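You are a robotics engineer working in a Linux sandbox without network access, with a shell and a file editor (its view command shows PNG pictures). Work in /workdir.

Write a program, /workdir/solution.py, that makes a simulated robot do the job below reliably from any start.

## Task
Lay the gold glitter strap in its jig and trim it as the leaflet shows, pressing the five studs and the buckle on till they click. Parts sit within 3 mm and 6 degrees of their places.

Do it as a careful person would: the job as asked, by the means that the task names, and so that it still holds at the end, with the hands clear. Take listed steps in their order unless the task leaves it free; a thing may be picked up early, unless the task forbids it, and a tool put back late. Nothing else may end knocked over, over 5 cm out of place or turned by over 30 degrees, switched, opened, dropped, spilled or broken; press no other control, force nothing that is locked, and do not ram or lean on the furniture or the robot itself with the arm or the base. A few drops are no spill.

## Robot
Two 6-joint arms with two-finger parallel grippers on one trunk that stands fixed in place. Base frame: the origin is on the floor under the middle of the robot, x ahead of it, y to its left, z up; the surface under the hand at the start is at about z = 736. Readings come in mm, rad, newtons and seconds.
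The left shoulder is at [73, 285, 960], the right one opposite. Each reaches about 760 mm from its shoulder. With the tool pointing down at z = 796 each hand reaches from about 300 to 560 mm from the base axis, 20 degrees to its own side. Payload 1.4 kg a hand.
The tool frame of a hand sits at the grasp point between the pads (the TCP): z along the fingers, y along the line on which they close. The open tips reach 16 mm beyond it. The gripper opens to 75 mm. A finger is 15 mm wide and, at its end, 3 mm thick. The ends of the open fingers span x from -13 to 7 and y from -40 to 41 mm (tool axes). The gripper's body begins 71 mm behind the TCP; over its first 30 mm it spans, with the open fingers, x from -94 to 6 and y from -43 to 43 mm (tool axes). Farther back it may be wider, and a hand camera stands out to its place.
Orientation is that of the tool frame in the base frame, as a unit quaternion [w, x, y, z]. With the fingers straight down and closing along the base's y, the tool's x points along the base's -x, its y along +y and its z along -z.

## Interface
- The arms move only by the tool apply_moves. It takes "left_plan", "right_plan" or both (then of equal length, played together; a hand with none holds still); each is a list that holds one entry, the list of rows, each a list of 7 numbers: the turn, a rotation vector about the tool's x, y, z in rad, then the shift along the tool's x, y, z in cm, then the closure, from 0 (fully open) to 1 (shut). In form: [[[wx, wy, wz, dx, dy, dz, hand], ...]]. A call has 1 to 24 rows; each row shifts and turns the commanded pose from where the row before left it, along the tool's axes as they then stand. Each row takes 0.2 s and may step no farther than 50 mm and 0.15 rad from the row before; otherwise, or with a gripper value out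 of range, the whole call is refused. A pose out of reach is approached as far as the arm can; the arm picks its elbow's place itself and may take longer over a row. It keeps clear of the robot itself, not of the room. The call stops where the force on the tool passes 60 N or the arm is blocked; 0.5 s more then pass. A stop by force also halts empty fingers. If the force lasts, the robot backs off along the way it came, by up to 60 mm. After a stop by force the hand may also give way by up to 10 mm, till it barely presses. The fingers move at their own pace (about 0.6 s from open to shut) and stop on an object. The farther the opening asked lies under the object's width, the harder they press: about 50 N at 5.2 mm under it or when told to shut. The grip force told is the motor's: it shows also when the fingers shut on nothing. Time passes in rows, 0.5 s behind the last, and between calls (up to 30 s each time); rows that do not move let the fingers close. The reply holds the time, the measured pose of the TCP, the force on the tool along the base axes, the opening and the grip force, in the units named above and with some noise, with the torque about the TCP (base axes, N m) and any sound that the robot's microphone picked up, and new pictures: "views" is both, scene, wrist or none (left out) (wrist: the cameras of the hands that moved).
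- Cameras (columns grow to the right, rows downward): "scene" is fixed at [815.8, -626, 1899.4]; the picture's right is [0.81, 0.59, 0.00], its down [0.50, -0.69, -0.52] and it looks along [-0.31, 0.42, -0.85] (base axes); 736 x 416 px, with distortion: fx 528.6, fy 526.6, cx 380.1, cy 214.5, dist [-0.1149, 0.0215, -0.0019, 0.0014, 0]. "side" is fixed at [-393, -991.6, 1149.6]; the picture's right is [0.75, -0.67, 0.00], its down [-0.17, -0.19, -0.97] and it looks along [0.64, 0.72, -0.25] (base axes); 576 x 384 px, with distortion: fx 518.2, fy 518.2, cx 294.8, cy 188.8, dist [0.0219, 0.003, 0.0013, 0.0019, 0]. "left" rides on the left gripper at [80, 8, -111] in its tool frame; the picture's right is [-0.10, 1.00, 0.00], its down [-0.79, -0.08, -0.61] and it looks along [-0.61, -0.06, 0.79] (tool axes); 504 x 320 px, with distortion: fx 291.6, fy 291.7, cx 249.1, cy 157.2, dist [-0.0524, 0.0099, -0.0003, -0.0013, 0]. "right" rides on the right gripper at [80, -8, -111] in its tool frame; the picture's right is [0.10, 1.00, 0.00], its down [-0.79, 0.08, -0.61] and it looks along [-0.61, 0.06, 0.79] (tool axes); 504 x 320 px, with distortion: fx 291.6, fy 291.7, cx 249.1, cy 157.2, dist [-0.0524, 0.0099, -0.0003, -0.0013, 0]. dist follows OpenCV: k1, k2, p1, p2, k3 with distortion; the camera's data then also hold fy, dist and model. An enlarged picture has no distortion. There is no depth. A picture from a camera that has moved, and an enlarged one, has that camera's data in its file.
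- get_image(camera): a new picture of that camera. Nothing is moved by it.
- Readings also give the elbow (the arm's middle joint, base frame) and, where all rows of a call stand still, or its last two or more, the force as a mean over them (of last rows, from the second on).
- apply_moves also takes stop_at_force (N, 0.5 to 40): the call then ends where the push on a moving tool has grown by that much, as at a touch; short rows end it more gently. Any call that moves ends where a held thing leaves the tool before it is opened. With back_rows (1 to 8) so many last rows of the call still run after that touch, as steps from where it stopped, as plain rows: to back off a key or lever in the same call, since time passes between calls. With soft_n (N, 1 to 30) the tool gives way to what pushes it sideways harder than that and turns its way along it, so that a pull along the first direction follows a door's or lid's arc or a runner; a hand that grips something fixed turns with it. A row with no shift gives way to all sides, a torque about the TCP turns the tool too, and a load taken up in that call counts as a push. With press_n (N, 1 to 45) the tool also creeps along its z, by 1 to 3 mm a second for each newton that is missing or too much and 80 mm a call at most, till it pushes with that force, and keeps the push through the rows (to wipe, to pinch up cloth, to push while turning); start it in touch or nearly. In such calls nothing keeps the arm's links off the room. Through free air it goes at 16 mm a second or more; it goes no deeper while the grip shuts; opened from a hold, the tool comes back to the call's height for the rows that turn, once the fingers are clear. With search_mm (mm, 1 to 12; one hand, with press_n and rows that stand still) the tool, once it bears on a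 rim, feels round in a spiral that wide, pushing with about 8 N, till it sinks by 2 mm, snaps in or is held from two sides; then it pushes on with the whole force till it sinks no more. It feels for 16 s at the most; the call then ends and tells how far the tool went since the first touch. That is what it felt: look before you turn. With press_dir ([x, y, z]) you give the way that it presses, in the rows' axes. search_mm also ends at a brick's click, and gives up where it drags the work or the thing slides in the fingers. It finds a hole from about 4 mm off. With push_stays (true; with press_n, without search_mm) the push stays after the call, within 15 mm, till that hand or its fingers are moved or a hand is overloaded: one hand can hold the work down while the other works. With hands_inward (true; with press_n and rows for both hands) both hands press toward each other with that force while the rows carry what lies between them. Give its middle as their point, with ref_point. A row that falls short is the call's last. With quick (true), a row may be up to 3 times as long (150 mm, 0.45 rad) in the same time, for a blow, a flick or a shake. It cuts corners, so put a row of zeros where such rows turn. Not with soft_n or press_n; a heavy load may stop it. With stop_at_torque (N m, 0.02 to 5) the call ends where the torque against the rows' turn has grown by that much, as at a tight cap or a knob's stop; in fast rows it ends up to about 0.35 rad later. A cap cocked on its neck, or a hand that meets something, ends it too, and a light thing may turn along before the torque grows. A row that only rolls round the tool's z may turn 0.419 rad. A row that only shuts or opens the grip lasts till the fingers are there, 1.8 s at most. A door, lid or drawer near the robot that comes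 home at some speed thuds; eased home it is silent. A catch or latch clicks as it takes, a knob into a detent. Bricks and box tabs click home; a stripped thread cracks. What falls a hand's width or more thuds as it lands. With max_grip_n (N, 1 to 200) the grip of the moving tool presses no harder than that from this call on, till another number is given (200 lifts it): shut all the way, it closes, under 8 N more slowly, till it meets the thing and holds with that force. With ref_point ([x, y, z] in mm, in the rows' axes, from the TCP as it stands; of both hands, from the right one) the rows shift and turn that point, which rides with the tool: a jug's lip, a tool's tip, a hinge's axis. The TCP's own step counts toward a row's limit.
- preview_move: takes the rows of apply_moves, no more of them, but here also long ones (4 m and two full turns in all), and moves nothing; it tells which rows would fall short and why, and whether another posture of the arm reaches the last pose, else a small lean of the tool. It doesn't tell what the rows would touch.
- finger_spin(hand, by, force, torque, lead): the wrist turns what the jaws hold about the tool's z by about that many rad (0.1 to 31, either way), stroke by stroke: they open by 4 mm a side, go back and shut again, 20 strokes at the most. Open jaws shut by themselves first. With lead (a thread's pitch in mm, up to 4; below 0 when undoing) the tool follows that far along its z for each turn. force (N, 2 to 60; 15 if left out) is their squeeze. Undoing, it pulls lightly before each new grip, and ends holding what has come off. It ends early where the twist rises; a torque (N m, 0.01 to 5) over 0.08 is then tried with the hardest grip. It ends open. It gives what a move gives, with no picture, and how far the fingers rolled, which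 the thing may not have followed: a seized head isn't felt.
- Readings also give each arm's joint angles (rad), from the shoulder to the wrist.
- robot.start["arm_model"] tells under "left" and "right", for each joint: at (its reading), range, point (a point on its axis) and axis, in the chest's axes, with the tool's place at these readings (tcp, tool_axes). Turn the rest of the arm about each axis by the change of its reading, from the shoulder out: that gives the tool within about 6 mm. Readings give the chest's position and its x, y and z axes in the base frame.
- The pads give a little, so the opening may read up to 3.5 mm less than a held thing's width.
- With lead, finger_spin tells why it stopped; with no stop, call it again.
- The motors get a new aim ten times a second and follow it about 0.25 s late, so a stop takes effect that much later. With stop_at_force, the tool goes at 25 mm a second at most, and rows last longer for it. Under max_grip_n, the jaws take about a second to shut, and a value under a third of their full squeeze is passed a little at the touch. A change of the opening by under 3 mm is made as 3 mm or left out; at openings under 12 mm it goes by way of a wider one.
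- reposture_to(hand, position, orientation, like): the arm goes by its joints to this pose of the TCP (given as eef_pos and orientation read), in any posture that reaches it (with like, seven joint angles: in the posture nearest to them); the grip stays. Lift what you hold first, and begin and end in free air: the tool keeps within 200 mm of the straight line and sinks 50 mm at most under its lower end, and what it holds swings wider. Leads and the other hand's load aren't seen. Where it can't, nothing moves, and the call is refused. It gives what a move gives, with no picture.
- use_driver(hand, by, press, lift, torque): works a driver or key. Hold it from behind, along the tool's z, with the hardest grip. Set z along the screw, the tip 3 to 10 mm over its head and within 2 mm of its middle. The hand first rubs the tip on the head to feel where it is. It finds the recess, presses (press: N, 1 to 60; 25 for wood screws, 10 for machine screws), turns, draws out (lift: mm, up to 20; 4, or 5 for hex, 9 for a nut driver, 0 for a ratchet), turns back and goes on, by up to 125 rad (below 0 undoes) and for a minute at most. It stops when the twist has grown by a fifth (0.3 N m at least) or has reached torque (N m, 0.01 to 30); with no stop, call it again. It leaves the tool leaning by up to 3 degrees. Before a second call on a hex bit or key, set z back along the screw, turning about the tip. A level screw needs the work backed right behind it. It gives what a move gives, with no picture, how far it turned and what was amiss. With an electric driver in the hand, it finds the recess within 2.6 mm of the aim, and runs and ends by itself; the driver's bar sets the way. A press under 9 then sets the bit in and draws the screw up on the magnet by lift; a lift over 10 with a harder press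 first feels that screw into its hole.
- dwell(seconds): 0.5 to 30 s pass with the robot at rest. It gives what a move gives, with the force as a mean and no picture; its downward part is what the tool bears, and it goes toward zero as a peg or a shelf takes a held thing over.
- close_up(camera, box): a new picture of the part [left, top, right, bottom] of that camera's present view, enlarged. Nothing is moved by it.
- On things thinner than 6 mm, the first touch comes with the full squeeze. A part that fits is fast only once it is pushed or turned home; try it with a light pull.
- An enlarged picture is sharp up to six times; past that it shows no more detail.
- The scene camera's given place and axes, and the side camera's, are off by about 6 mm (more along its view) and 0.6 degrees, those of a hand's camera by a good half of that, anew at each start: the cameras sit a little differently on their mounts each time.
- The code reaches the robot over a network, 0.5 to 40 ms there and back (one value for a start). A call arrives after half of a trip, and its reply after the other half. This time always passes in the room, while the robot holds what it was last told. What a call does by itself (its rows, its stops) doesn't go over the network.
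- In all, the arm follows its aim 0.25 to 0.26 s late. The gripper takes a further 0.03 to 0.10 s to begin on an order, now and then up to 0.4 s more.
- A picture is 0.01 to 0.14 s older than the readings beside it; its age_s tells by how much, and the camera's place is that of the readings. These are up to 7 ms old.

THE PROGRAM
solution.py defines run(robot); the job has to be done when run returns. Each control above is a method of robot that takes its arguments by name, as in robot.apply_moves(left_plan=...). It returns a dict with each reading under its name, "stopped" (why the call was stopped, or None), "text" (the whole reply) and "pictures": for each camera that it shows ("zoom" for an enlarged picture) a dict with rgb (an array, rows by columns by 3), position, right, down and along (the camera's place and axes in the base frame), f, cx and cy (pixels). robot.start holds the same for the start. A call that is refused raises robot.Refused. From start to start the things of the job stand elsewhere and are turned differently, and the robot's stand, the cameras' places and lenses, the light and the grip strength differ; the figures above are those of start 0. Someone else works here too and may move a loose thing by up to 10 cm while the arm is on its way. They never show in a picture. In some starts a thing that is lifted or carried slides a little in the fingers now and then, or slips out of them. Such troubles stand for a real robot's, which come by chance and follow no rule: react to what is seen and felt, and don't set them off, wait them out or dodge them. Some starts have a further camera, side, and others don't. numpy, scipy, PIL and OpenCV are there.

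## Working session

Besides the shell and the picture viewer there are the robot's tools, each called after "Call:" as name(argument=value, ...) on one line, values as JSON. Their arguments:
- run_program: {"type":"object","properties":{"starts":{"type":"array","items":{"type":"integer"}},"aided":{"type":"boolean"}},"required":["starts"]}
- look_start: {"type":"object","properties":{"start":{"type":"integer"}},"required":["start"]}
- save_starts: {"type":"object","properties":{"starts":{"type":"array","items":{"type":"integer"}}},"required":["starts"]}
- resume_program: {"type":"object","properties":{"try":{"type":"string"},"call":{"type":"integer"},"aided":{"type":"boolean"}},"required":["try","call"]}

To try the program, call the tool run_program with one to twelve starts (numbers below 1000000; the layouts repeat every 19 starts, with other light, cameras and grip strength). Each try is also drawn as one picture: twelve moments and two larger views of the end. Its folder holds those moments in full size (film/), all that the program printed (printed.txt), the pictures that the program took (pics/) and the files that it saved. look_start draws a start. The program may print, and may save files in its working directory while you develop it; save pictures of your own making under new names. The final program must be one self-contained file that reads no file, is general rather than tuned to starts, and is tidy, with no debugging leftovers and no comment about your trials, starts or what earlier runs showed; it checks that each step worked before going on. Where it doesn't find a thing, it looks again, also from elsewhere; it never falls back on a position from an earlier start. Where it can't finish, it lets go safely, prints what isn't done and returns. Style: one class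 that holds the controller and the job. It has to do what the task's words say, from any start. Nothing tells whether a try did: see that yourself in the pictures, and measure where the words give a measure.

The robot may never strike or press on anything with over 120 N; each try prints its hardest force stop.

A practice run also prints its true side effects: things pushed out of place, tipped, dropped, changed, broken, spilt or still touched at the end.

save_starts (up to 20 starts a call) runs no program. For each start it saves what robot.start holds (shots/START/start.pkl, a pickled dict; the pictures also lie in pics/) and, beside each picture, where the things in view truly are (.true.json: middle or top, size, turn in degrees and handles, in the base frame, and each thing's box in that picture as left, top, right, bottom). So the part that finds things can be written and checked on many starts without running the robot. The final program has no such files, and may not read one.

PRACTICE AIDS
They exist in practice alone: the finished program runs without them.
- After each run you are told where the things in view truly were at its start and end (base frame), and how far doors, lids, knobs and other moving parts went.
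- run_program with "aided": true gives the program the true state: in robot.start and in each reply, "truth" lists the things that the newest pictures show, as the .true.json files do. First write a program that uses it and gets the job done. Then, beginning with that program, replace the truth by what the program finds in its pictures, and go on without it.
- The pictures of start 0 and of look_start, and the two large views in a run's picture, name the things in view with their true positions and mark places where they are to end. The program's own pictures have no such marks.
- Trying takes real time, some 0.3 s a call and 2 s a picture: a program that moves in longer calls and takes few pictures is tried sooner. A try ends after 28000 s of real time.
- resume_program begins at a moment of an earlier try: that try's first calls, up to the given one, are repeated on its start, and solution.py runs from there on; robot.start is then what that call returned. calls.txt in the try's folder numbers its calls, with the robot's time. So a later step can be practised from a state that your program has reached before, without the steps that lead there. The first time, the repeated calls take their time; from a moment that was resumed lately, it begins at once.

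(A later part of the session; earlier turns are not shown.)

```bash
cd /workdir && cat src/g_job.py
```

```text
# ---------------------------------------------------------------- the controller and the job

class StrapTrimmer:
    """Calibrates each arm on the jig, then fetches and sets the parts by sight and feel.

    Once the jig is found, all poses are in its frame. A step that fails raises RuntimeError.
    """

    def __init__(self, robot):
        self.robot, self.reading = robot, robot.start
        self.scale = 1.0
        self.parts = make_parts()
        self.strap = self.parts[0]
        self.jig = Record(kind=Record(shape=jig_shape(), radius=135), frame=np.eye(4), lost=False, seated=False)
        self.leaflet, self.rest, self.ruled_out, self.ill_poses = [], [], [], []
        self.scene_base = pose(-TABLE * UP)
        self.arms = [self.make_arm("left", 1), self.make_arm("right", -1)]

    def make_arm(self, name, side):
        model = self.robot.start["arm_model"][name]
        tool = pose(model["tcp"] + 960 * UP, Rotation.from_matrix(np.transpose(model["tool_axes"])).as_rotvec())
        mount = inv(tool) @ camera_of(self.robot.start["pictures"][name])
        return Record(name=name, side=side, aim=joints_at(side, tool), gap=OPEN, told_mount=mount, mount=mount,
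                      base=self.scene_base, offsets=np.zeros(6), tips=None, sightings=[], parked=False,
                      load=None, gripped=None, held=None)

    # ------------------------------------------------------------ where the hands are

    def joints(self, arm):
        w, x, y, z = self.reading[arm.name + "_orientation"]
        return joints_at(arm.side, pose(self.reading[arm.name + "_eef_pos"],
                                        Rotation.from_quat((x, y, z, w)).as_rotvec()))

    def hand(self, arm, joints=None):
        """The true pose of the tool, now or at these readings of the joints."""
        return arm.base @ tool_at(arm.side, (self.joints(arm) if joints is None else joints) + arm.offsets)

    def solve(self, arm, tools):
        return joints_at(arm.side, inv(arm.base) @ tools) - arm.offsets

    def gap(self, arm):
        return self.reading[arm.name + "_finger_gap"]

    def force(self, arm):
        return self.reading[arm.name + "_ft_force"][2]

    # ------------------------------------------------------------ keeping clear

    def clouds(self, thing, frame=None):
        if frame is None:
            frame = self.seat(thing) if thing.seated and thing is not self.strap else thing.frame
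        return [] if thing.lost else [apply(frame, self.scale * cloud) for cloud in thing.kind.shape.clouds]

    def obstacles(self, but=None):
        clouds = [apply(self.scene_base, block(*sides)) for sides in BODY] + self.clouds(self.jig) + self.rest
        if self.leaflet:
            clouds.append((np.vstack(self.leaflet)[:, None] + block(*[(-8, 8)] * 3)[:8]).reshape(-1, 3))
        others = [part for part in self.parts if part is not but and not (part.seated and but is self.strap)]
        return clouds + [cloud for part in others for cloud in self.clouds(part)]

    def room(self, tools, balls, obstacles, enough):
        centres = balls[0] @ tools[:, :3, :3].transpose(0, 2, 1) + tools[:, None, :3, 3]
        return clearance(obstacles, centres, balls[1], enough)

    def stretch(self, arm, tools):
        """How near the arm comes to its limits at each pose: 0 if far, infinite if beyond."""
        joints = self.solve(arm, tools)
        left = np.minimum(joints - JOINT_LOW, JOINT_HIGH - joints)
        return np.where(left.min(-1) < 0, np.inf, 3 * (np.maximum(0, 1 - left / JOINT_EASE) ** 2).sum(-1))

    def strain(self, arm, tools, gap=None, but=None):
        """How ill the hand would come down to each of these poses; with a gap, counting what is in its way."""
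        cost = ((np.arccos(np.clip(-tools[:, 2, 2], -1, 1)) - 0.25 * tools[:, 2, 0]) / 0.45) ** 2
        cost += np.maximum(self.stretch(arm, tools), self.stretch(arm, raised(tools, LIFT)))
        for ill in self.ill_poses:
            cost += 1.5 * np.exp(-(((tools - ill) / (0.7, 0.7, 0.7, 70)) ** 2).sum((1, 2)))
        able = np.isfinite(cost)
        if gap is not None and able.any():
            balls = hand_balls(gap)
            tips = apply(tools[able][0], balls[0])[:, 2].min()
            obstacles = [cloud for cloud in self.obstacles(but) if cloud[:, 2].max() > tips - 0.5]
            room = np.min([self.room(raised(tools[able], lift), balls, obstacles, 5) for lift in (0, 8, 25)], 0)
            cost[able] += ((5 - room) / 3) ** 2 + np.minimum(room + 1, 0) ** 2
        return cost

    # ------------------------------------------------------------ moving

    def send(self, arm, path):
        """Lead the aim of an arm's joints along a path."""
        rows = []
        for goal in path:
            change = np.abs(goal - arm.aim)
            count = int(max(change.sum() / 0.14, change[:4].sum() / 0.07)) + 1
            for joints in np.linspace(arm.aim, goal, count + 1)[1:]:
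                step = twist_between(np.eye(4), inv(tool_at(arm.side, arm.aim)) @ tool_at(arm.side, joints))
                rows.append(np.r_[step[3:], step[:3] / 10, 1 - arm.gap / OPEN].round(7).tolist())
                arm.aim = joints
        for first in range(0, len(rows), 24):
            self.reading = self.listen(self.robot.apply_moves(**{arm.name + "_plan": [rows[first:first + 24]]}))
            if self.reading["stopped"] or "short by" in self.reading["text"]:
                self.renew_aim(arm)
                raise RuntimeError(self.reading["stopped"] or "the arm can't follow its path")

    def renew_aim(self, arm):
        """Set an arm's aim to where the arm is: after a stop or a short row, it is no longer known."""
        arm.aim = self.joints(arm)
        place, turn, angles = (self.reading[arm.name + key] for key in ("_eef_pos", "_orientation", "_joint angles"))
        with suppress(self.robot.Refused):
            self.reading = self.listen(self.robot.reposture_to(hand=arm.name, position=place, orientation=turn,
                                                               like=angles))

    def listen(self, reply):
        """Note the snap of a part that goes home, and the pop of one that comes off."""
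        for sound in re.findall("snap|pop", str(reply.get("heard"))):
            nearest = min((part for part in self.parts if part.clicks), key=lambda part: min(
                norm(apply(self.hand(arm), BETWEEN_TIPS)[:2] - self.seat(part)[:2, 3]) for arm in self.arms))
            nearest.clicked = sound == "snap"
        return reply

    def set_gap(self, arm, gap):
        arm.gap = min(gap, OPEN)
        self.send(arm, [arm.aim] * 3)

    def lower(self, arm, depth):
        """Lower the hand along a straight line, with the lead that its aim has now."""
        start, lead = self.hand(arm), arm.aim - self.joints(arm)
        self.send(arm, [self.solve(arm, raised(start, -step)) + lead
                        for step in np.linspace(0, depth, int(depth / 4) + 2)[1:]])

    def lift(self, arm):
        start = self.hand(arm)
        self.send(arm, [self.joints(arm)] + [self.solve(arm, raised(start, height)) + LIFT_LEAD
                                             for height in (0, 3, 6, 9, 13, 18, 25, 35, LIFT)])

    def settle(self, arm, goal, within):
        """Correct the aim until the soft joints have brought the hand to a pose.

        Each try comes from above, so that the friction stays alike, and asks a little less.
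        """
        wind_up = self.solve(arm, raised(goal, 6)) - self.solve(arm, goal)
        for attempt, slack in enumerate((0, 0, 0, 0.1, 0.2, 0.4, 0.6, 0.9, 1.2, 1.6, 2, 3, 4)):
            hand, near = self.hand(arm), within + slack
            miss = twist_between(hand, goal)
            miss[3:] *= norm(miss[3:]) > 0.01 + 0.005 * near
            if norm(miss[:2]) < near and abs(miss[2]) < near and not miss[3:].any():
                return
            aim = arm.aim + (0.7 if attempt else 1) * (self.solve(arm, nudged(hand, miss)) - self.joints(arm))
            if attempt and np.abs(arm.aim - self.joints(arm)).max() > 0.07:
                break
            self.send(arm, [aim + wind_up, aim])
        raise RuntimeError("something keeps the hand from its place")

    def travel(self, arm, goal, margin=20):
        """Go to a pose above the work, drawing the arm in and up as far as things in the way ask."""
        self.park(but=arm)
        arm.parked = False
        balls = hand_balls(arm.gap)
        if arm.load:
            points = apply(arm.held, self.scale * arm.load.kind.shape.points[::23])
            balls = np.r_[balls[0], points], np.r_[balls[1], np.zeros(len(points))]
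        ends, ways = np.array([self.joints(arm), self.solve(arm, goal)]), []
        for tucked, share in product(TUCKED, (0, 0.15, 0.3, 0.5, 0.75, 1)):
            corners = np.insert(ends, 1, ends + share * (tucked - ends) * (0, 1, 1, 1, 1, 0), axis=0)
            tools = np.array([self.hand(arm, joints) for first, last, count in zip(corners, corners[1:], (5, 20, 5))
                              for joints in np.linspace(first, last, count)])
            room = self.room(tools, balls, self.obstacles(arm.load), margin)
            ways.append((room.min() - 4 * share, corners))
            if room.min() > min(room[0], room[-1]) - 3:
                break
        self.send(arm, max(ways, key=lambda way: way[0])[1][1:])
        self.settle(arm, goal, 5)

    def park(self, but=None):
        for arm in self.arms:
            if arm is not but and not arm.parked:
                self.travel(arm, arm.base @ hand_pose((200, arm.side * 540, 980), arm.side), 30)
                arm.parked = True

    def push(self, arm, joints, force, point):
        """The aim with which the hand, at these joint angles, bears on a point with a force."""
        tool = tool_at(arm.side, joints + arm.offsets)
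        force, lever = force @ arm.base[:3, :3], apply(inv(arm.base), point) - tool[:3, 3]
        torques = np.r_[force, np.cross(lever, force)] @ jacobian(arm.side, joints + arm.offsets)
        return joints + torques / JOINT_STIFFNESS

    def bear_down(self, arm, force):
        """Slowly make the fingertips press on what they touch or hold with just this force."""
        aim = self.push(arm, self.joints(arm), -force * UP, apply(self.hand(arm), BETWEEN_TIPS))
        self.send(arm, np.linspace(arm.aim, aim, 5)[1:])

    def wrist_step(self, arm, shift, yaw):
        """The turn of the wrist's joints alone that shifts the load sideways and turns it about the vertical."""
        joints, load = self.joints(arm), self.hand(arm) @ arm.held
        effects = np.array([twist_between(load, self.hand(arm, joints + 1e-4 * step) @ arm.held) * 1e4
                            for step in np.eye(6)[3:]])
        return np.r_[0, 0, 0, np.linalg.solve(effects[:, (0, 1, 5)].T, (*shift[:2], yaw))]

    # ------------------------------------------------------------ looking

    def zoom(self, name, camera, points):
        """A picture of a camera, enlarged so that it just holds these points."""
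        lens = self.robot.start["pictures"][name]
        size = np.array(lens["rgb"].shape[1::-1])
        seen = apply(inv(camera), points)
        flat = np.clip(seen[:, :2] / np.maximum(seen[:, 2:], 1), -1.1, 1.1)
        flat *= 1 + lens["dist"][0] * (flat ** 2).sum(1, keepdims=True)
        pixels = np.clip(flat * lens["f"] + (lens["cx"], lens["cy"]), 0, size)
        half = size * np.clip((np.ptp(pixels, axis=0) / size).max(), 1 / 6, 1) / 2
        middle = np.clip((pixels.min(0) + pixels.max(0)) / 2, half, size - half)
        box = np.r_[middle - half, middle + half].round().astype(int).tolist()
        return self.listen(self.robot.close_up(camera=name, box=box))["pictures"]["zoom"]

    def snap(self, arm, place, radius):
        """A hand camera's view of what lies round a place, with the fingers masked."""
        camera = self.hand(arm) @ arm.mount
        picture = self.zoom(arm.name, camera, place + circle(radius, 0) * (1, 0.8, 1) @ camera[:3, :3].T)
        joints = joints_at(arm.side, camera_of(picture) @ inv(arm.told_mount))
        tool = self.hand(arm, joints)
        view = make_view(picture, tool @ arm.mount)
        view.joints, view.tool = joints, tool
        fingers = finger_clouds(self.gap(arm)) + [block((-94, 6), (-75, 75), (-85, -66))]
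        cover(view, [apply(tool, cloud) for cloud in fingers], 0.8 if arm.tips else 5)
        return view

    def snap_along(self, arm, frame, reach):
        """Two views that together hold the jig or the strap."""
        return [self.snap(arm, apply(frame, (self.scale * x, 0, 10)), 55 + reach) for x in (-65, 65)]

    def overview(self, name):
        """A fixed camera's whole view, and enlarged views of its parts that may show the table."""
        size = np.array(self.robot.start["pictures"][name]["rgb"].shape[1::-1])
        table = apply(self.scene_base, list(product(range(190, 760, 20), range(-560, 560, 20), [TABLE])))
        views = []
        for corner, span in [((0, 0), 1)] + [(corner, 0.35) for corner in product((0, 0.325, 0.65), repeat=2)]:
            box = np.r_[size * corner, size * corner + size * span].round().astype(int)
            if views and not ((project(views[0], table) > box[:2]) & (project(views[0], table) < box[2:])).all(1).any():
                continue
            picture = self.robot.close_up(camera=name, box=box.tolist())["pictures"]["zoom"]
            views.append(make_view(picture, self.scene_base @ camera_of(picture)))
        return views

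    # ------------------------------------------------------------ finding the work

    def find_jig(self):
        """Find the jig, make its frame the frame of the work, and note what stands round it."""
        for arm in self.arms:
            self.send(arm, [joints_at(arm.side, hand_pose((200, arm.side * 540, 980), arm.side))])
            arm.parked = True
        views = self.overview("scene")
        plan = plan_view(views, (150, -450), (750, 500), 1.5)
        fit = max(spot_jig(plan, 0.002), key=lambda fit: fit.quality)
        eye = plan.camera[:3, 3]
        self.scale = eye[2] / (eye[2] - fit.frame[2, 3])
        to_jig = inv(pose(eye + self.scale * (fit.frame[:3, 3] - eye), heading(fit.frame) * UP))
        self.scene_base = to_jig @ self.scene_base
        for arm in self.arms:
            arm.base = self.scene_base
        for view in views:
            view.camera = to_jig @ view.camera
        self.first = Record(base=self.scene_base, scale=self.scale, eye=views[0].camera[:3, 3])
        self.find_fixtures(plan_view(views, (-460, -220), (420, 400), 2.5))
        self.note_parts(views)

    def find_fixtures(self, plan):
        shape, guesses = leaflet_shape(), level_poses([(0, 145, 0)], range(-12, 13, 2))
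        fits = {size: locate([plan], shape, guesses, size, 170, (50, 50, 0.5, 0.005, 0.002, 0.1), 3)
                for size in (0.94, 0.98, 1.02, 1.06)}
        size = max(fits, key=lambda size: fits[size].quality)
        self.leaflet = [apply(fits[size].frame, size * cloud) for cloud in shape.clouds]
        shape = rest_shape()
        fit = locate([plan], shape, [pose((-245, 0, 0))], 1, 40, (50, 50, 0.5, 0.002, 0.002, 0.02), 2.5)
        self.rest = [apply(fit.frame, cloud) for cloud in shape.clouds]

    def spot(self, plan, kind, thorough=False):
        """The likely poses of loose parts of one kind in a plan, best first; if thorough, also on the jig."""
        plan = Record(**{**vars(plan), "cover": plan.cover.copy()})
        cover(plan, self.leaflet[:1], 3)
        if kind is self.strap.kind:
            fits = spot_strap(plan, kind, self.scale)
        else:
            known = [part for part in self.parts[1:] if part.seated] + [self.jig, self.strap] * (not thorough)
            cover(plan, self.rest * (not thorough) + [cloud for thing in known for cloud in self.clouds(thing)], 1)
            fits = spot_small(plan, kind, self.scale, (0, 10, BED + STRAP_TOP) if thorough else (0,))
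        frames = []
        for fit in sorted(fits, key=lambda fit: -fit.quality):
            if fit.quality > 0.18 and all(norm(fit.frame[:3, 3] - frame[:3, 3]) > kind.radius for frame in frames):
                frames.append(fit.frame)
        return frames

    def note_parts(self, views):
        """Note where the loose parts show in a fixed camera's views."""
        plan, spotted = plan_view(views, *TABLE_TOP, PLAN_PIXEL), {}
        for part in self.parts:
            if not part.seated and all(arm.load is not part for arm in self.arms):
                if id(part.kind) not in spotted:
                    wrong = [place for kind, place in self.ruled_out if kind is part.kind]
                    spotted[id(part.kind)] = iter([frame for frame in self.spot(plan, part.kind)
                                                   if all(norm(frame[:3, 3] - place) > 12 for place in wrong)])
                for part.frame in islice(spotted[id(part.kind)], 1):
                    part.lost = False

    def look_round(self, arm, part, place, thorough=False):
        """Look for a part round a place with a hand's camera; whether it is there."""
        plan = plan_view([self.snap(arm, place, 400)], place[:2] - 140, place[:2] + 140, PLAN_PIXEL)
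        for frame in sorted(self.spot(plan, part.kind, thorough)[:3], key=lambda frame: norm(frame[:3, 3] - place)):
            if self.sight(arm, part, frame, 10):
                return True
        return False

    def viewpoints(self, arm, place, sways, distances):
        """The free poses from which a hand's camera sees a place."""
        tools = np.array([hand_pose(place, yaw * DEG, tilt * DEG) @ pose(turn=(sway * DEG, 0, 0)) @ pose((40, 0, -away))
                          for yaw, tilt, sway, away in product(range(0, 360, 15), (-15, 0, 15, 30), sways, distances)])
        tools = tools[self.stretch(arm, tools) < 2]
        return tools[self.room(tools, hand_balls(OPEN), self.obstacles(), 50) > 45] if len(tools) else tools

    def find(self, part):
        """Search for a missing part: by the scene camera, then all over the table by the hands' cameras."""
        self.park()
        self.note_parts(self.overview("scene"))
        for arm in self.arms[::-1]:
            for x, y in product(range(-350, 351, 140)[::arm.side], (-130, 0, 130)):
                if not part.lost:
                    return
                place = np.array([x, y, 0.0])
                tools = self.viewpoints(arm, place, (0,), (110, 180))
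                if len(tools) and arm.side * apply(inv(arm.base), place)[1] > -60:
                    arm.gap = OPEN
                    self.travel(arm, tools[(self.strain(arm, tools) + self.solve(arm, tools)[:, 5] ** 2).argmin()], 45)
                    self.look_round(arm, part, place, True)
        if part.lost:
            self.ruled_out.clear()
            raise RuntimeError(f"the {part.name} is nowhere to be seen")

    # ------------------------------------------------------------ calibrating

    def calibrate(self, arm):
        """Learn the errors of an arm's joints and of its camera's mount from views of the jig."""
        tools = self.viewpoints(arm, (0, 0, 15), (-20, 0, 20), (110, 180))
        joints = self.solve(arm, tools) * (2, 1, 1, 1, 1, 0.5)
        novelty = 9 - np.abs(joints[:, 4:]).sum(1) - np.abs(tools[:, 2, 0]) + tools[:, 2, 3] / 200
        self.set_gap(arm, OPEN)
        for _ in range(14):
            choice = novelty.argmax()
            novelty = np.minimum(novelty, norm(joints - joints[choice], axis=1))
            self.travel(arm, tools[choice], 45)
            if not arm.tips:
                self.sight_fingertips(arm)
            self.sight_jig(arm)
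            if len(arm.sightings) >= 8 and arm.tips:
                return
        if len(arm.sightings) < 3:
            raise RuntimeError(f"the {arm.name} hand's camera doesn't see the jig")

    def sight_fingertips(self, arm):
        views = [make_view(self.zoom(arm.name, arm.mount, [(FINGER_FRONT, side * OPEN / 2, 8)]), arm.told_mount)
                 for side in (-1, 1)]
        for view in views:
            cover(view, [block((-90, 9), (-60, 60), (-60, -5))], 0)
        shape = make_shape([[cloud] for cloud in finger_clouds(OPEN, (FINGER[0], (-25, -37, 10)))], spacing=0.3)
        guesses = [pose(depth * arm.told_mount[:3, 2]) for depth in (0, -3, 3, -6, 6, -9, 9)]
        fit = locate(views, shape, guesses, 1, 10, (5, 5, 5, 0.004, 0.004, 0.004), 0.4, 7)
        if fit.quality > 0.5:
            arm.tips = Record(seen=apply(inv(arm.told_mount) @ fit.frame, BETWEEN_TIPS))
            self.fit_arms()

    def sight_jig(self, arm):
        reach = 35 if len(arm.sightings) < 3 else 12
        views = self.snap_along(arm, np.eye(4), reach)
        tilts = [(0, 0), (3, 0), (-3, 0), (0, 3), (0, -3)]
        guesses = [pose(z * UP, np.array([*tilt, yaw]) * DEG)
                   for z, yaw, tilt in product((0, -10, 10, -20, 20), (0, -3, 3, -6, 6), tilts)]
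        spread = (20, 20, 20, 0.1, 0.1, 0.1)
        fit = max((locate(pair, self.jig.kind.shape, guesses[:reach * 4], self.scale, reach, spread, 1.5, 4)
                   for pair in (views, views[::-1])), key=lambda fit: fit.quality)
        for grain in (1.5, 0.8):
            fit = refine(views, self.jig.kind.shape, fit.frame, self.scale, fit.frame, spread, grain)
        if fit.quality > 0.4 and np.trace(fit.doubt) < 2:
            seen = inv(views[0].camera) @ fit.frame
            seen[:3, 3] /= self.scale
            doubt = fit.doubt + np.diag(np.square((0.7, 0.7, 0.4, 0.003, 0.003, 0.003)))
            arm.sightings.append(Record(joints=views[0].joints, seen=seen, weight=inv(np.linalg.cholesky(doubt))))
            self.fit_arms()

    def fit_arms(self):
        """Fit the work's scale and each arm's base, camera mount and joint offsets to all sightings."""
        spread = np.r_[15, 15, 12, [3.5] * 3, [0.006] * 3, [0.04] * 6]
        arms = [arm for arm in self.arms if arm.tips or arm.sightings]

        def misses(values):
            self.scale, found = self.first.scale * (1 + 0.02 * values[0]), []
            for arm, errors in zip(arms, values[1:].reshape(-1, 15) * spread):
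                arm.base = pose(errors[:3]) @ self.first.base
                arm.mount, arm.offsets = nudged(arm.told_mount, errors[3:9]), errors[9:]
                if arm.tips:
                    found.append((apply(arm.mount, arm.tips.seen) - BETWEEN_TIPS) / 0.3)
                for sighting in arm.sightings:
                    seen = sighting.seen.copy()
                    seen[:3, 3] *= self.scale
                    jig = self.hand(arm, sighting.joints) @ arm.mount @ seen
                    found.append(sighting.weight @ twist_between(np.eye(4), jig))
            return np.concatenate([values, *found])

        misses(least_squares(misses, np.zeros(1 + 15 * len(arms)), loss="soft_l1", f_scale=2, max_nfev=25).x)
        self.scene_base = pose(self.first.eye * (self.scale / self.first.scale - 1)) @ self.first.base
```

```bash
cd /workdir && cat src/h_job.py
```

```text
    # ------------------------------------------------------------ measuring parts

    def views_of(self, arm, part, frame, reach):
        if part is self.strap:
            return self.snap_along(arm, frame, reach)
        return [self.snap(arm, apply(frame, 5 * UP), self.scale * part.kind.radius + reach + 3)]

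    def shape_in(self, views, part, but=None):
        """The shape that a part shows: the strap's includes what is fast on it. Other trims are masked."""
        trims = [trim for trim in self.parts[part.step + 1:] if trim.seated]
        fast = [trim for trim in trims if part is self.strap and trim.clicked and trim is not but]
        for view, trim in product(views, trims):
            if all(trim is not other for other in fast):
                cover(view, self.clouds(trim), 1.5)
        return joined(part.kind.shape, [(trim.kind.shape, trim.place) for trim in fast])

    def sight(self, arm, part, frame, reach):
        """Measure a part that should lie within reach of a pose; whether it is there."""
        kind, views = part.kind, self.views_of(arm, part, frame, reach)
        shape = self.shape_in(views, part)
        if part is self.strap:
            turns = [np.array(turn) * reach / 600 for turn in product((0, -4, 4), (0, -1, 1), (0, -1, 1, -2, 2))]
            depths, spread = (0, -reach / 2, reach / 2), (reach, reach, reach / 2, 0.1, 0.05, 0.1)
        else:
            turns = [yaw * UP for yaw in ((0,) if kind.round else (0, -0.12, 0.12, -0.25, 0.25, -0.4, 0.4))]
            depths, spread = (0,), (reach, reach, 3, 0.01, 0.01, 0.001 if kind.round else 0.2)
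        ray = unit(frame[:3, 3] - views[0].camera[:3, 3])
        guesses = [pose(depth * ray) @ frame @ pose(turn=turn) for depth in depths for turn in turns]
        fit = locate(views, shape, guesses, self.scale, reach, spread, 0.7 + kind.radius / 150, 5)
        fit = refine(views, shape, fit.frame, self.scale, frame, spread, 0.4 + kind.radius / 300)
        if fit.quality > GOOD_FIT:
            part.frame, part.lost = fit.frame, False
        return fit.quality > GOOD_FIT

    def sight_load(self, arm):
        """Measure how a hand holds its load, which may have slid or tipped between the fingers."""
        part, kind = arm.load, arm.load.kind
        views = self.views_of(arm, part, self.hand(arm) @ arm.held, 5)
        tool, grain = views[0].tool, 0.3 + kind.radius / 300
        part.frame = tool @ arm.held
        shape = self.shape_in(views, part)
        spread = (1.5, 1.5, 1.5, 0.015, 0.015, 0.001 if kind.round else 0.1)
        yaws = (0,) if kind.round else np.array((0, -1, 1, -2, 2, -3, 3)) * 2 / (kind.radius + 5)
        pivot = pose(apply(arm.held, self.scale * kind.grip_at + 3 * UP))
        fits = []
        for tips, reach in (((0,), 4), (np.arange(-4, 5) * 2 / (kind.radius + 10), 10)):
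            guesses = [tool @ pivot @ pose(turn=(0, tip, 0)) @ inv(pivot) @ arm.gripped @ pose(turn=yaw * UP)
                       for tip in tips for yaw in yaws]
            prior = locate(views, shape, guesses, self.scale, reach, spread, 1.8 * grain, reach // 2).frame
            fits.append(refine(views, shape, prior, self.scale, prior if fits else guesses[0], spread, grain))
        slid = fits[1].quality > 1.15 * fits[0].quality
        if fits[int(slid)].quality < GOOD_FIT:
            raise RuntimeError(f"the {part.name} isn't seen in the hand")
        arm.held = inv(tool) @ fits[int(slid)].frame
        if slid:
            arm.gripped = arm.held

    def sight_seat(self, arm, part):
        """Measure what a part is set on: the jig, or the strap round the part's post."""
        if part is self.strap:
            support, prior = self.jig, np.eye(4)
            views, shape = self.snap_along(arm, prior, 10), self.jig.kind.shape
        else:
            support, prior = self.strap, pose(self.scale * self.strap.place)
            views = [self.snap(arm, apply(support.frame, self.scale * part.place * (1, 1, 0)), 65)]
            shape = self.shape_in(views, support, part)
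        for view in views:
            cover(view, self.clouds(part, view.tool @ arm.held if arm.load else self.seat(part)), 1.5)
        spread = (5, 5, 4, 0.01, 0.01, 0.015)
        fit = locate(views, shape, [support.frame, prior], self.scale, 7, spread, 1.0)
        fit = refine(views, shape, fit.frame, self.scale, prior, spread, 0.6)
        if fit.quality < GOOD_FIT:
            raise RuntimeError(f"the seat of the {part.name} isn't seen")
        support.frame = fit.frame

    def seat(self, part):
        support = self.jig if part is self.strap else self.strap
        return support.frame @ pose(self.scale * part.place, part.yaw * UP)

    def off_seat(self, part, frame):
        """How far a pose of a part is shifted and turned from its seat."""
        seat, period = self.seat(part), 2 * np.pi / part.kind.symmetry
        yaw = (heading(inv(seat) @ frame) + period / 2) % period - period / 2
        return frame[:3, 3] - seat[:3, 3], 0.0 if part.kind.round else yaw

    # ------------------------------------------------------------ planning

    def grips(self, part):
        """The ways to hold a part. The strap is held by its tall post, or by the stud on that."""
        if part is self.strap:
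            stacked = sum(trim.seated for trim in self.parts[1:3]) + self.parts[3].clicked
            part.kind.grip_at[2], width = ((10, 5), (14, 5), (22, 5), (22.3, 15))[stacked]
            part.kind.widths = dict.fromkeys(part.kind.widths, width)
        return grips_on(part.kind, self.scale)

    def grip_costs(self, arm, part, frame, opening):
        """The strain of each way to hold a part at a pose, with the fingers opened by so much."""
        grips = self.grips(part)
        costs = np.zeros(grips.tools.shape[:2])
        for width in set(grips.widths):
            tools = frame @ grips.tools[grips.widths == width]
            costs[grips.widths == width] = self.strain(arm, tools.reshape(-1, 4, 4), width + opening, part).reshape(
                tools.shape[:2])
        return costs + grips.costs[:, None]

    def free_spots(self, part):
        """Poses on the bare table where a part can wait for another grip."""
        ends, yaws = (np.linspace(-105, 105, 8), range(0, 360, 30)) if part is self.strap else ([0], [0])
        spots = np.array(level_poses(product(range(-280, 281, 40), range(-140, 101, 30), [0]), yaws))
        centres = spots[:, None, :3, 3] + spots[:, None, :3, 0] * np.c_[ends] + 20 * UP
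        room = clearance(self.obstacles(part), centres, min(part.kind.radius, 20), 30, floor=False)
        return spots[(room >= min(25, room.max())) & (centres[..., 1].min(1) > -165)]

    def plan(self, part):
        """The easiest way to take a part to its seat, or to a spot from where that is easier."""
        grips, spots = self.grips(part), self.free_spots(part)
        tools = spots[:, None, None] @ grips.tools[:, ::part.kind.symmetry // 12 or 1]
        at_seat = [2 * self.grip_costs(arm, part, self.seat(part), 11).min(1) for arm in self.arms]
        at_spots = [self.strain(arm, tools.reshape(-1, 4, 4)).reshape(tools.shape[:3]).min(2) for arm in self.arms]
        onward = np.hstack([spot + seat for spot, seat in zip(at_spots, at_seat)]).min(1)
        onward += 2.3 * 3 ** part.halts + norm(spots[:, :2, 3], axis=1) / 500
        moves = []
        for arm, seat, spot in zip(self.arms, at_seat, at_spots):
            here = self.grip_costs(arm, part, part.frame, 12)
            costs = here.min(1) + np.vstack([seat, 0.3 * spot + onward[:, None]])
            stop, way = np.unravel_index(costs.argmin(), costs.shape)
            moves.append(Record(cost=costs.min(), arm=arm, tool=grips.tools[way, here[way].argmin()],
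                                width=grips.widths[way], halt=spots[stop - 1] if stop else None))
        move = min(moves, key=lambda move: move.cost)
        if np.isinf(move.cost):
            part.lost = True
            raise RuntimeError(f"the {part.name} is out of reach")
        return move

    def plan_in_place(self, part, frame):
        """The easiest grip on a part at a pose, if it may be with the arm that is at work."""
        grips = self.grips(part)
        costs = np.array([self.grip_costs(arm, part, frame, 10) + 1.5 * arm.parked for arm in self.arms])
        side, way, turn = np.unravel_index(costs.argmin(), costs.shape)
        return Record(arm=self.arms[side], tool=grips.tools[way, turn], width=grips.widths[way])

    def easiest(self, arm, frames):
        """The strain of the easiest way to bring the load to any of these poses, and the load's pose for it."""
        frames = (frames[:, None] @ like_turns(arm.load.kind)).reshape(-1, 4, 4)
        costs = self.strain(arm, frames @ inv(arm.held), self.gap(arm) + 12, arm.load)
        return costs.min(), frames[costs.argmin()]

    # ------------------------------------------------------------ handling parts

    def fetch(self, part):
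        """Go to a loose part and lift it; if it lies otherwise than thought, only note how it lies."""
        move, planned = self.plan(part), part.frame
        arm = move.arm
        arm.gap = OPEN
        self.travel(arm, raised(planned @ move.tool, LIFT))
        if not (self.sight(arm, part, planned, 25) if part is self.strap else
                any(self.look_round(arm, part, planned[:3, 3], thorough) for thorough in (False, True))):
            self.ruled_out.append((part.kind, planned[:3, 3]))
            part.lost = True
            return
        frames = part.frame @ like_turns(part.kind)
        part.frame = frames[np.abs(frames - planned).sum((1, 2)).argmin()]
        if norm(twist_between(planned, part.frame) * (1, 1, 1, 60, 60, 60)) < 18:
            self.grasp(move, part)
            part.halt = move.halt
            self.lift(arm)

    def grasp(self, move, part):
        arm = move.arm
        arm.gap = min(move.width + 14, OPEN)
        for height, within, reach in ((28 if part is self.strap else 18, 2, 8), (4, 1.5, 4)):
            self.settle(arm, raised(part.frame @ move.tool, height), within)
            if not self.sight(arm, part, part.frame, reach):
                raise RuntimeError(f"the {part.name} isn't under the fingers")
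            self.settle(arm, raised(part.frame @ move.tool, height), 2.5)
        self.settle(arm, part.frame @ move.tool, 1.2)
        self.set_gap(arm, 0)
        if not max(2.0, move.width - 5) < self.gap(arm) < move.width + 2:
            raise RuntimeError(f"the fingers missed the {part.name}")
        held = inv(self.hand(arm)) @ part.frame
        arm.load = part
        arm.gripped = arm.held = pose((0, -apply(held, self.scale * part.kind.grip_at)[1], 0)) @ held

    def release(self, arm):
        """Open the fingers as far as their neighbours allow, and lift the hand."""
        part, hand, arm.load = arm.load, self.hand(arm), None
        if part:
            part.frame = hand @ arm.held
        gaps = self.gap(arm) + np.array([8, 11, 15, 20])
        self.set_gap(arm, min(gaps, key=lambda gap: self.strain(arm, raised(hand, 3)[None], gap, part)[0] - gap / 6))
        self.lift(arm)

    def set_down(self, arm, spots):
        """Leave the load on the table."""
        cost, frame = self.easiest(arm, spots)
        if np.isinf(cost):
            raise RuntimeError(f"there is no place to leave the {arm.load.name}")
        self.travel(arm, raised(frame @ inv(arm.held), LIFT))
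        self.settle(arm, raised(frame @ inv(arm.held), 7), 2.5)
        self.lower(arm, 13)
        arm.load.halts += 1
        self.release(arm)

    def deliver(self, arm, part):
        """Bring the load to its halt or, if this grip allows it, into its seat."""
        self.sight_load(arm)
        halt, part.halt = part.halt, None
        if halt is not None:
            return self.set_down(arm, halt[None])
        cost, frame = self.easiest(arm, self.seat(part)[None])
        if cost > 8 * 2 ** part.halts:
            return self.set_down(arm, self.free_spots(part))
        self.travel(arm, raised(frame @ inv(arm.held), LIFT))
        self.engage(arm, part, inv(self.seat(part)) @ frame)
        part.seated, self.strap.checked = True, False
        if part.clicks:
            self.press(arm, part, (self.hand(arm) @ arm.held)[:3, 3])
        else:
            self.bed_in(arm, part)
        self.release(arm)

    def engage(self, arm, part, turn):
        """Dab the load lightly on its seat, correcting by what the camera sees, until it sinks in."""
        top = self.scale * part.slide
        for height, within in ((top + 10, 2.5), (top + 4, 1.5)):
            self.settle(arm, raised(self.seat(part) @ turn @ inv(arm.held), height), within)
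            self.sight_load(arm)
            self.sight_seat(arm, part)
        touch = raised(self.seat(part) @ turn, top)
        self.settle(arm, raised(touch @ inv(arm.held), 3), 1.2)
        lead = arm.aim - self.joints(arm)
        path = [self.solve(arm, raised(touch @ inv(arm.held), height)) + lead for height in (13, 13, 7, 3, 0, -3)]
        forces = [-3 * UP, *circle(1, -3, count=6), -3 * UP]
        path = np.array(path + [self.push(arm, path[-1], force, touch[:3, 3]) for force in forces])
        aims = [np.zeros(3)] * 4 + [*circle(1.2, 0, count=4), *circle(2.2, 0, count=6)]
        for attempt, aim in enumerate(aims):
            self.send(arm, path if attempt else path[3:])
            self.sight_seat(arm, part)
            hand = self.hand(arm)
            shift, yaw = self.off_seat(part, hand @ arm.held)
            if norm(shift[:2]) + abs(yaw) * part.span < 2.5 and shift[2] < top - 2.3:
                return
            ray = (hand @ arm.held - hand @ arm.mount)[:3, 3]
            shift = shift + ray * np.clip(top - shift[2], -2, 2) / ray[2]
            path += self.wrist_step(arm, 0.7 * (aim - shift), -0.7 * yaw)
        raise RuntimeError(f"the {part.name} doesn't go into its seat")

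    def bed_in(self, arm, part):
        """Push the strap or a ring gently down into its seat, and turn it straight."""
        self.lower(arm, max(0, self.off_seat(part, self.hand(arm) @ arm.held)[0][2]) + 3)
        for _ in range(5):
            self.sight_load(arm)
            self.sight_seat(arm, part)
            yaw = self.off_seat(part, self.hand(arm) @ arm.held)[1]
            if abs(yaw) < 1.5 * DEG:
                break
            self.send(arm, [arm.aim + self.wrist_step(arm, (0, 0), -yaw)])
        self.bear_down(arm, 2.5)

    def press(self, arm, part, point):
        """Bear down on a part ever harder till it clicks or the arm can do no more, then ease off."""
        joints = self.joints(arm)
        for force in (12, 22, 31, 38, 44, 49, 54, 58):
            aim = self.push(arm, joints, -force * UP, point)
            if part.clicked or self.force(arm) > 48 or np.abs(aim - self.joints(arm)).max() > 0.29:
                break
            self.send(arm, np.linspace(arm.aim, aim, 3)[1:])
        self.bear_down(arm, 0.4 * self.force(arm))
        self.bear_down(arm, 5)

    def press_on_top(self, part):
        """Press a part that stands on its posts home with the tips of the nearly shut fingers."""
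        height = self.scale * (part.kind.height - part.kind.grip_at[2]) + 2.5
        move = self.plan_in_place(part, raised(self.seat(part), height))
        arm = move.arm
        arm.gap = 2
        self.travel(arm, raised(self.seat(part) @ move.tool, LIFT))
        for lift, within in ((14, 2.5), (5, 1.5)):
            self.settle(arm, raised(self.seat(part) @ move.tool, height + lift), within)
            self.sight_seat(arm, part)
        self.settle(arm, raised(self.seat(part) @ move.tool, height + 3), 1.2)
        self.lower(arm, 7)
        self.press(arm, part, apply(self.seat(part), height * UP))
        self.lift(arm)

    def overlook(self):
        """Bring a hand to where its camera sees the whole jig from one side; that arm."""
        ways = np.array(list(product(range(50, 131, 10), (-15, 0, 15, 30)))) * DEG
        tools = np.array([hand_pose((0, 0, BED), yaw, tilt) @ pose(-85 * UP) for yaw, tilt in ways])
        costs = np.array([self.strain(arm, tools, OPEN) + 5 * np.cos(ways[:, 0]) ** 2 + 3 * arm.parked
                          for arm in self.arms])
        side, way = np.unravel_index(costs.argmin(), costs.shape)
        arm = self.arms[side]
        if norm(twist_between(self.hand(arm), tools[way]) * (1, 1, 1, 40, 40, 40)) > 20:
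            arm.gap = OPEN
            self.travel(arm, tools[way])
        return arm

    def inspect(self, part):
        """Look whether a part sits as it should; if it doesn't, see to it."""
        arm = self.overlook()
        self.sight_seat(arm, part)
        part.lost = not any(self.sight(arm, part, self.seat(part), reach) for reach in (8, 15))
        shift, yaw = self.off_seat(part, part.frame)
        if part is self.strap:
            part.seated = abs(shift[0]) < 3.5 and abs(shift[1]) + abs(yaw) * part.span < 2.8 and shift[2] < 4
        else:
            part.seated = norm(shift[:2]) < 4 and shift[2] < 6
        if part.lost or not part.seated:
            part.seated = part.clicked = False
        elif part.clicks and not part.clicked:
            self.strap.checked = False
            self.press_on_top(part)
        elif not part.clicks and abs(yaw) > 4 * DEG:
            self.strap.checked = False
            move = self.plan_in_place(part, part.frame)
            self.travel(move.arm, raised(part.frame @ move.tool, LIFT))
            self.grasp(move, part)
            self.bed_in(move.arm, part)
            self.release(move.arm)
        else:
            part.checked = True

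    # ------------------------------------------------------------ the job

    def advance(self, part):
        """Do the next thing that a part needs."""
        arm = next((arm for arm in self.arms if arm.load), None)
        if arm and arm.load is not part:
            self.set_down(arm, self.free_spots(arm.load))
        elif arm:
            self.deliver(arm, part)
        elif part.seated:
            self.inspect(part)
        elif part.lost:
            self.find(part)
        else:
            self.fetch(part)

    def back_off(self):
        """After a trouble: stop pushing, feel whether the load is still there, and draw the hand up."""
        for arm in self.arms:
            if not arm.parked:
                self.ill_poses.append(self.hand(arm))
                self.send(arm, [self.joints(arm)] * 4)
                if arm.load and self.gap(arm) < 2:
                    arm.load.lost, arm.load = not arm.load.seated, None
                if arm.gap == 0 and (not arm.load or arm.load.seated):
                    self.release(arm)
                elif self.hand(arm)[2, 3] < 2 * LIFT:
                    self.lift(arm)
                self.renew_aim(arm)

    def complete(self):
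        """Work on the first part that isn't known to sit right, until there is none."""
        troubled = False
        while part := next((part for part in self.parts if not part.checked), None):
            part.turns += 1
            if part.troubles > 7 or part.turns > 60:
                raise RuntimeError(f"the {part.name} can't be set")
            try:
                if troubled:
                    self.back_off()
                troubled = False
                self.advance(part)
            except RuntimeError as trouble:
                print(f"Trouble with the {part.name}: {trouble}")
                part.troubles += 1
                troubled, self.strap.checked = True, False

    def withdraw(self):
        """Leave what is held on the table and take the hands away."""
        for _ in range(4):
            with suppress(RuntimeError, self.robot.Refused):
                self.back_off()
                for arm in self.arms:
                    if arm.load:
                        self.set_down(arm, self.free_spots(arm.load))
                return self.park()

    def work(self):
        try:
            self.find_jig()
            for arm in self.arms[::-1]:
                self.calibrate(arm)
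            self.complete()
            for part in self.parts:
                part.checked = False  # a last look at everything, now that nothing more is done beside it
            self.complete()
            print("Done: the strap lies in its jig with all its trims on.")
        except (RuntimeError, self.robot.Refused) as trouble:
            print(f"Stopped: {trouble}. Not done:", ", ".join(part.name for part in self.parts if not part.checked))
        finally:
            self.withdraw()


def run(robot):
    StrapTrimmer(robot).work()
```

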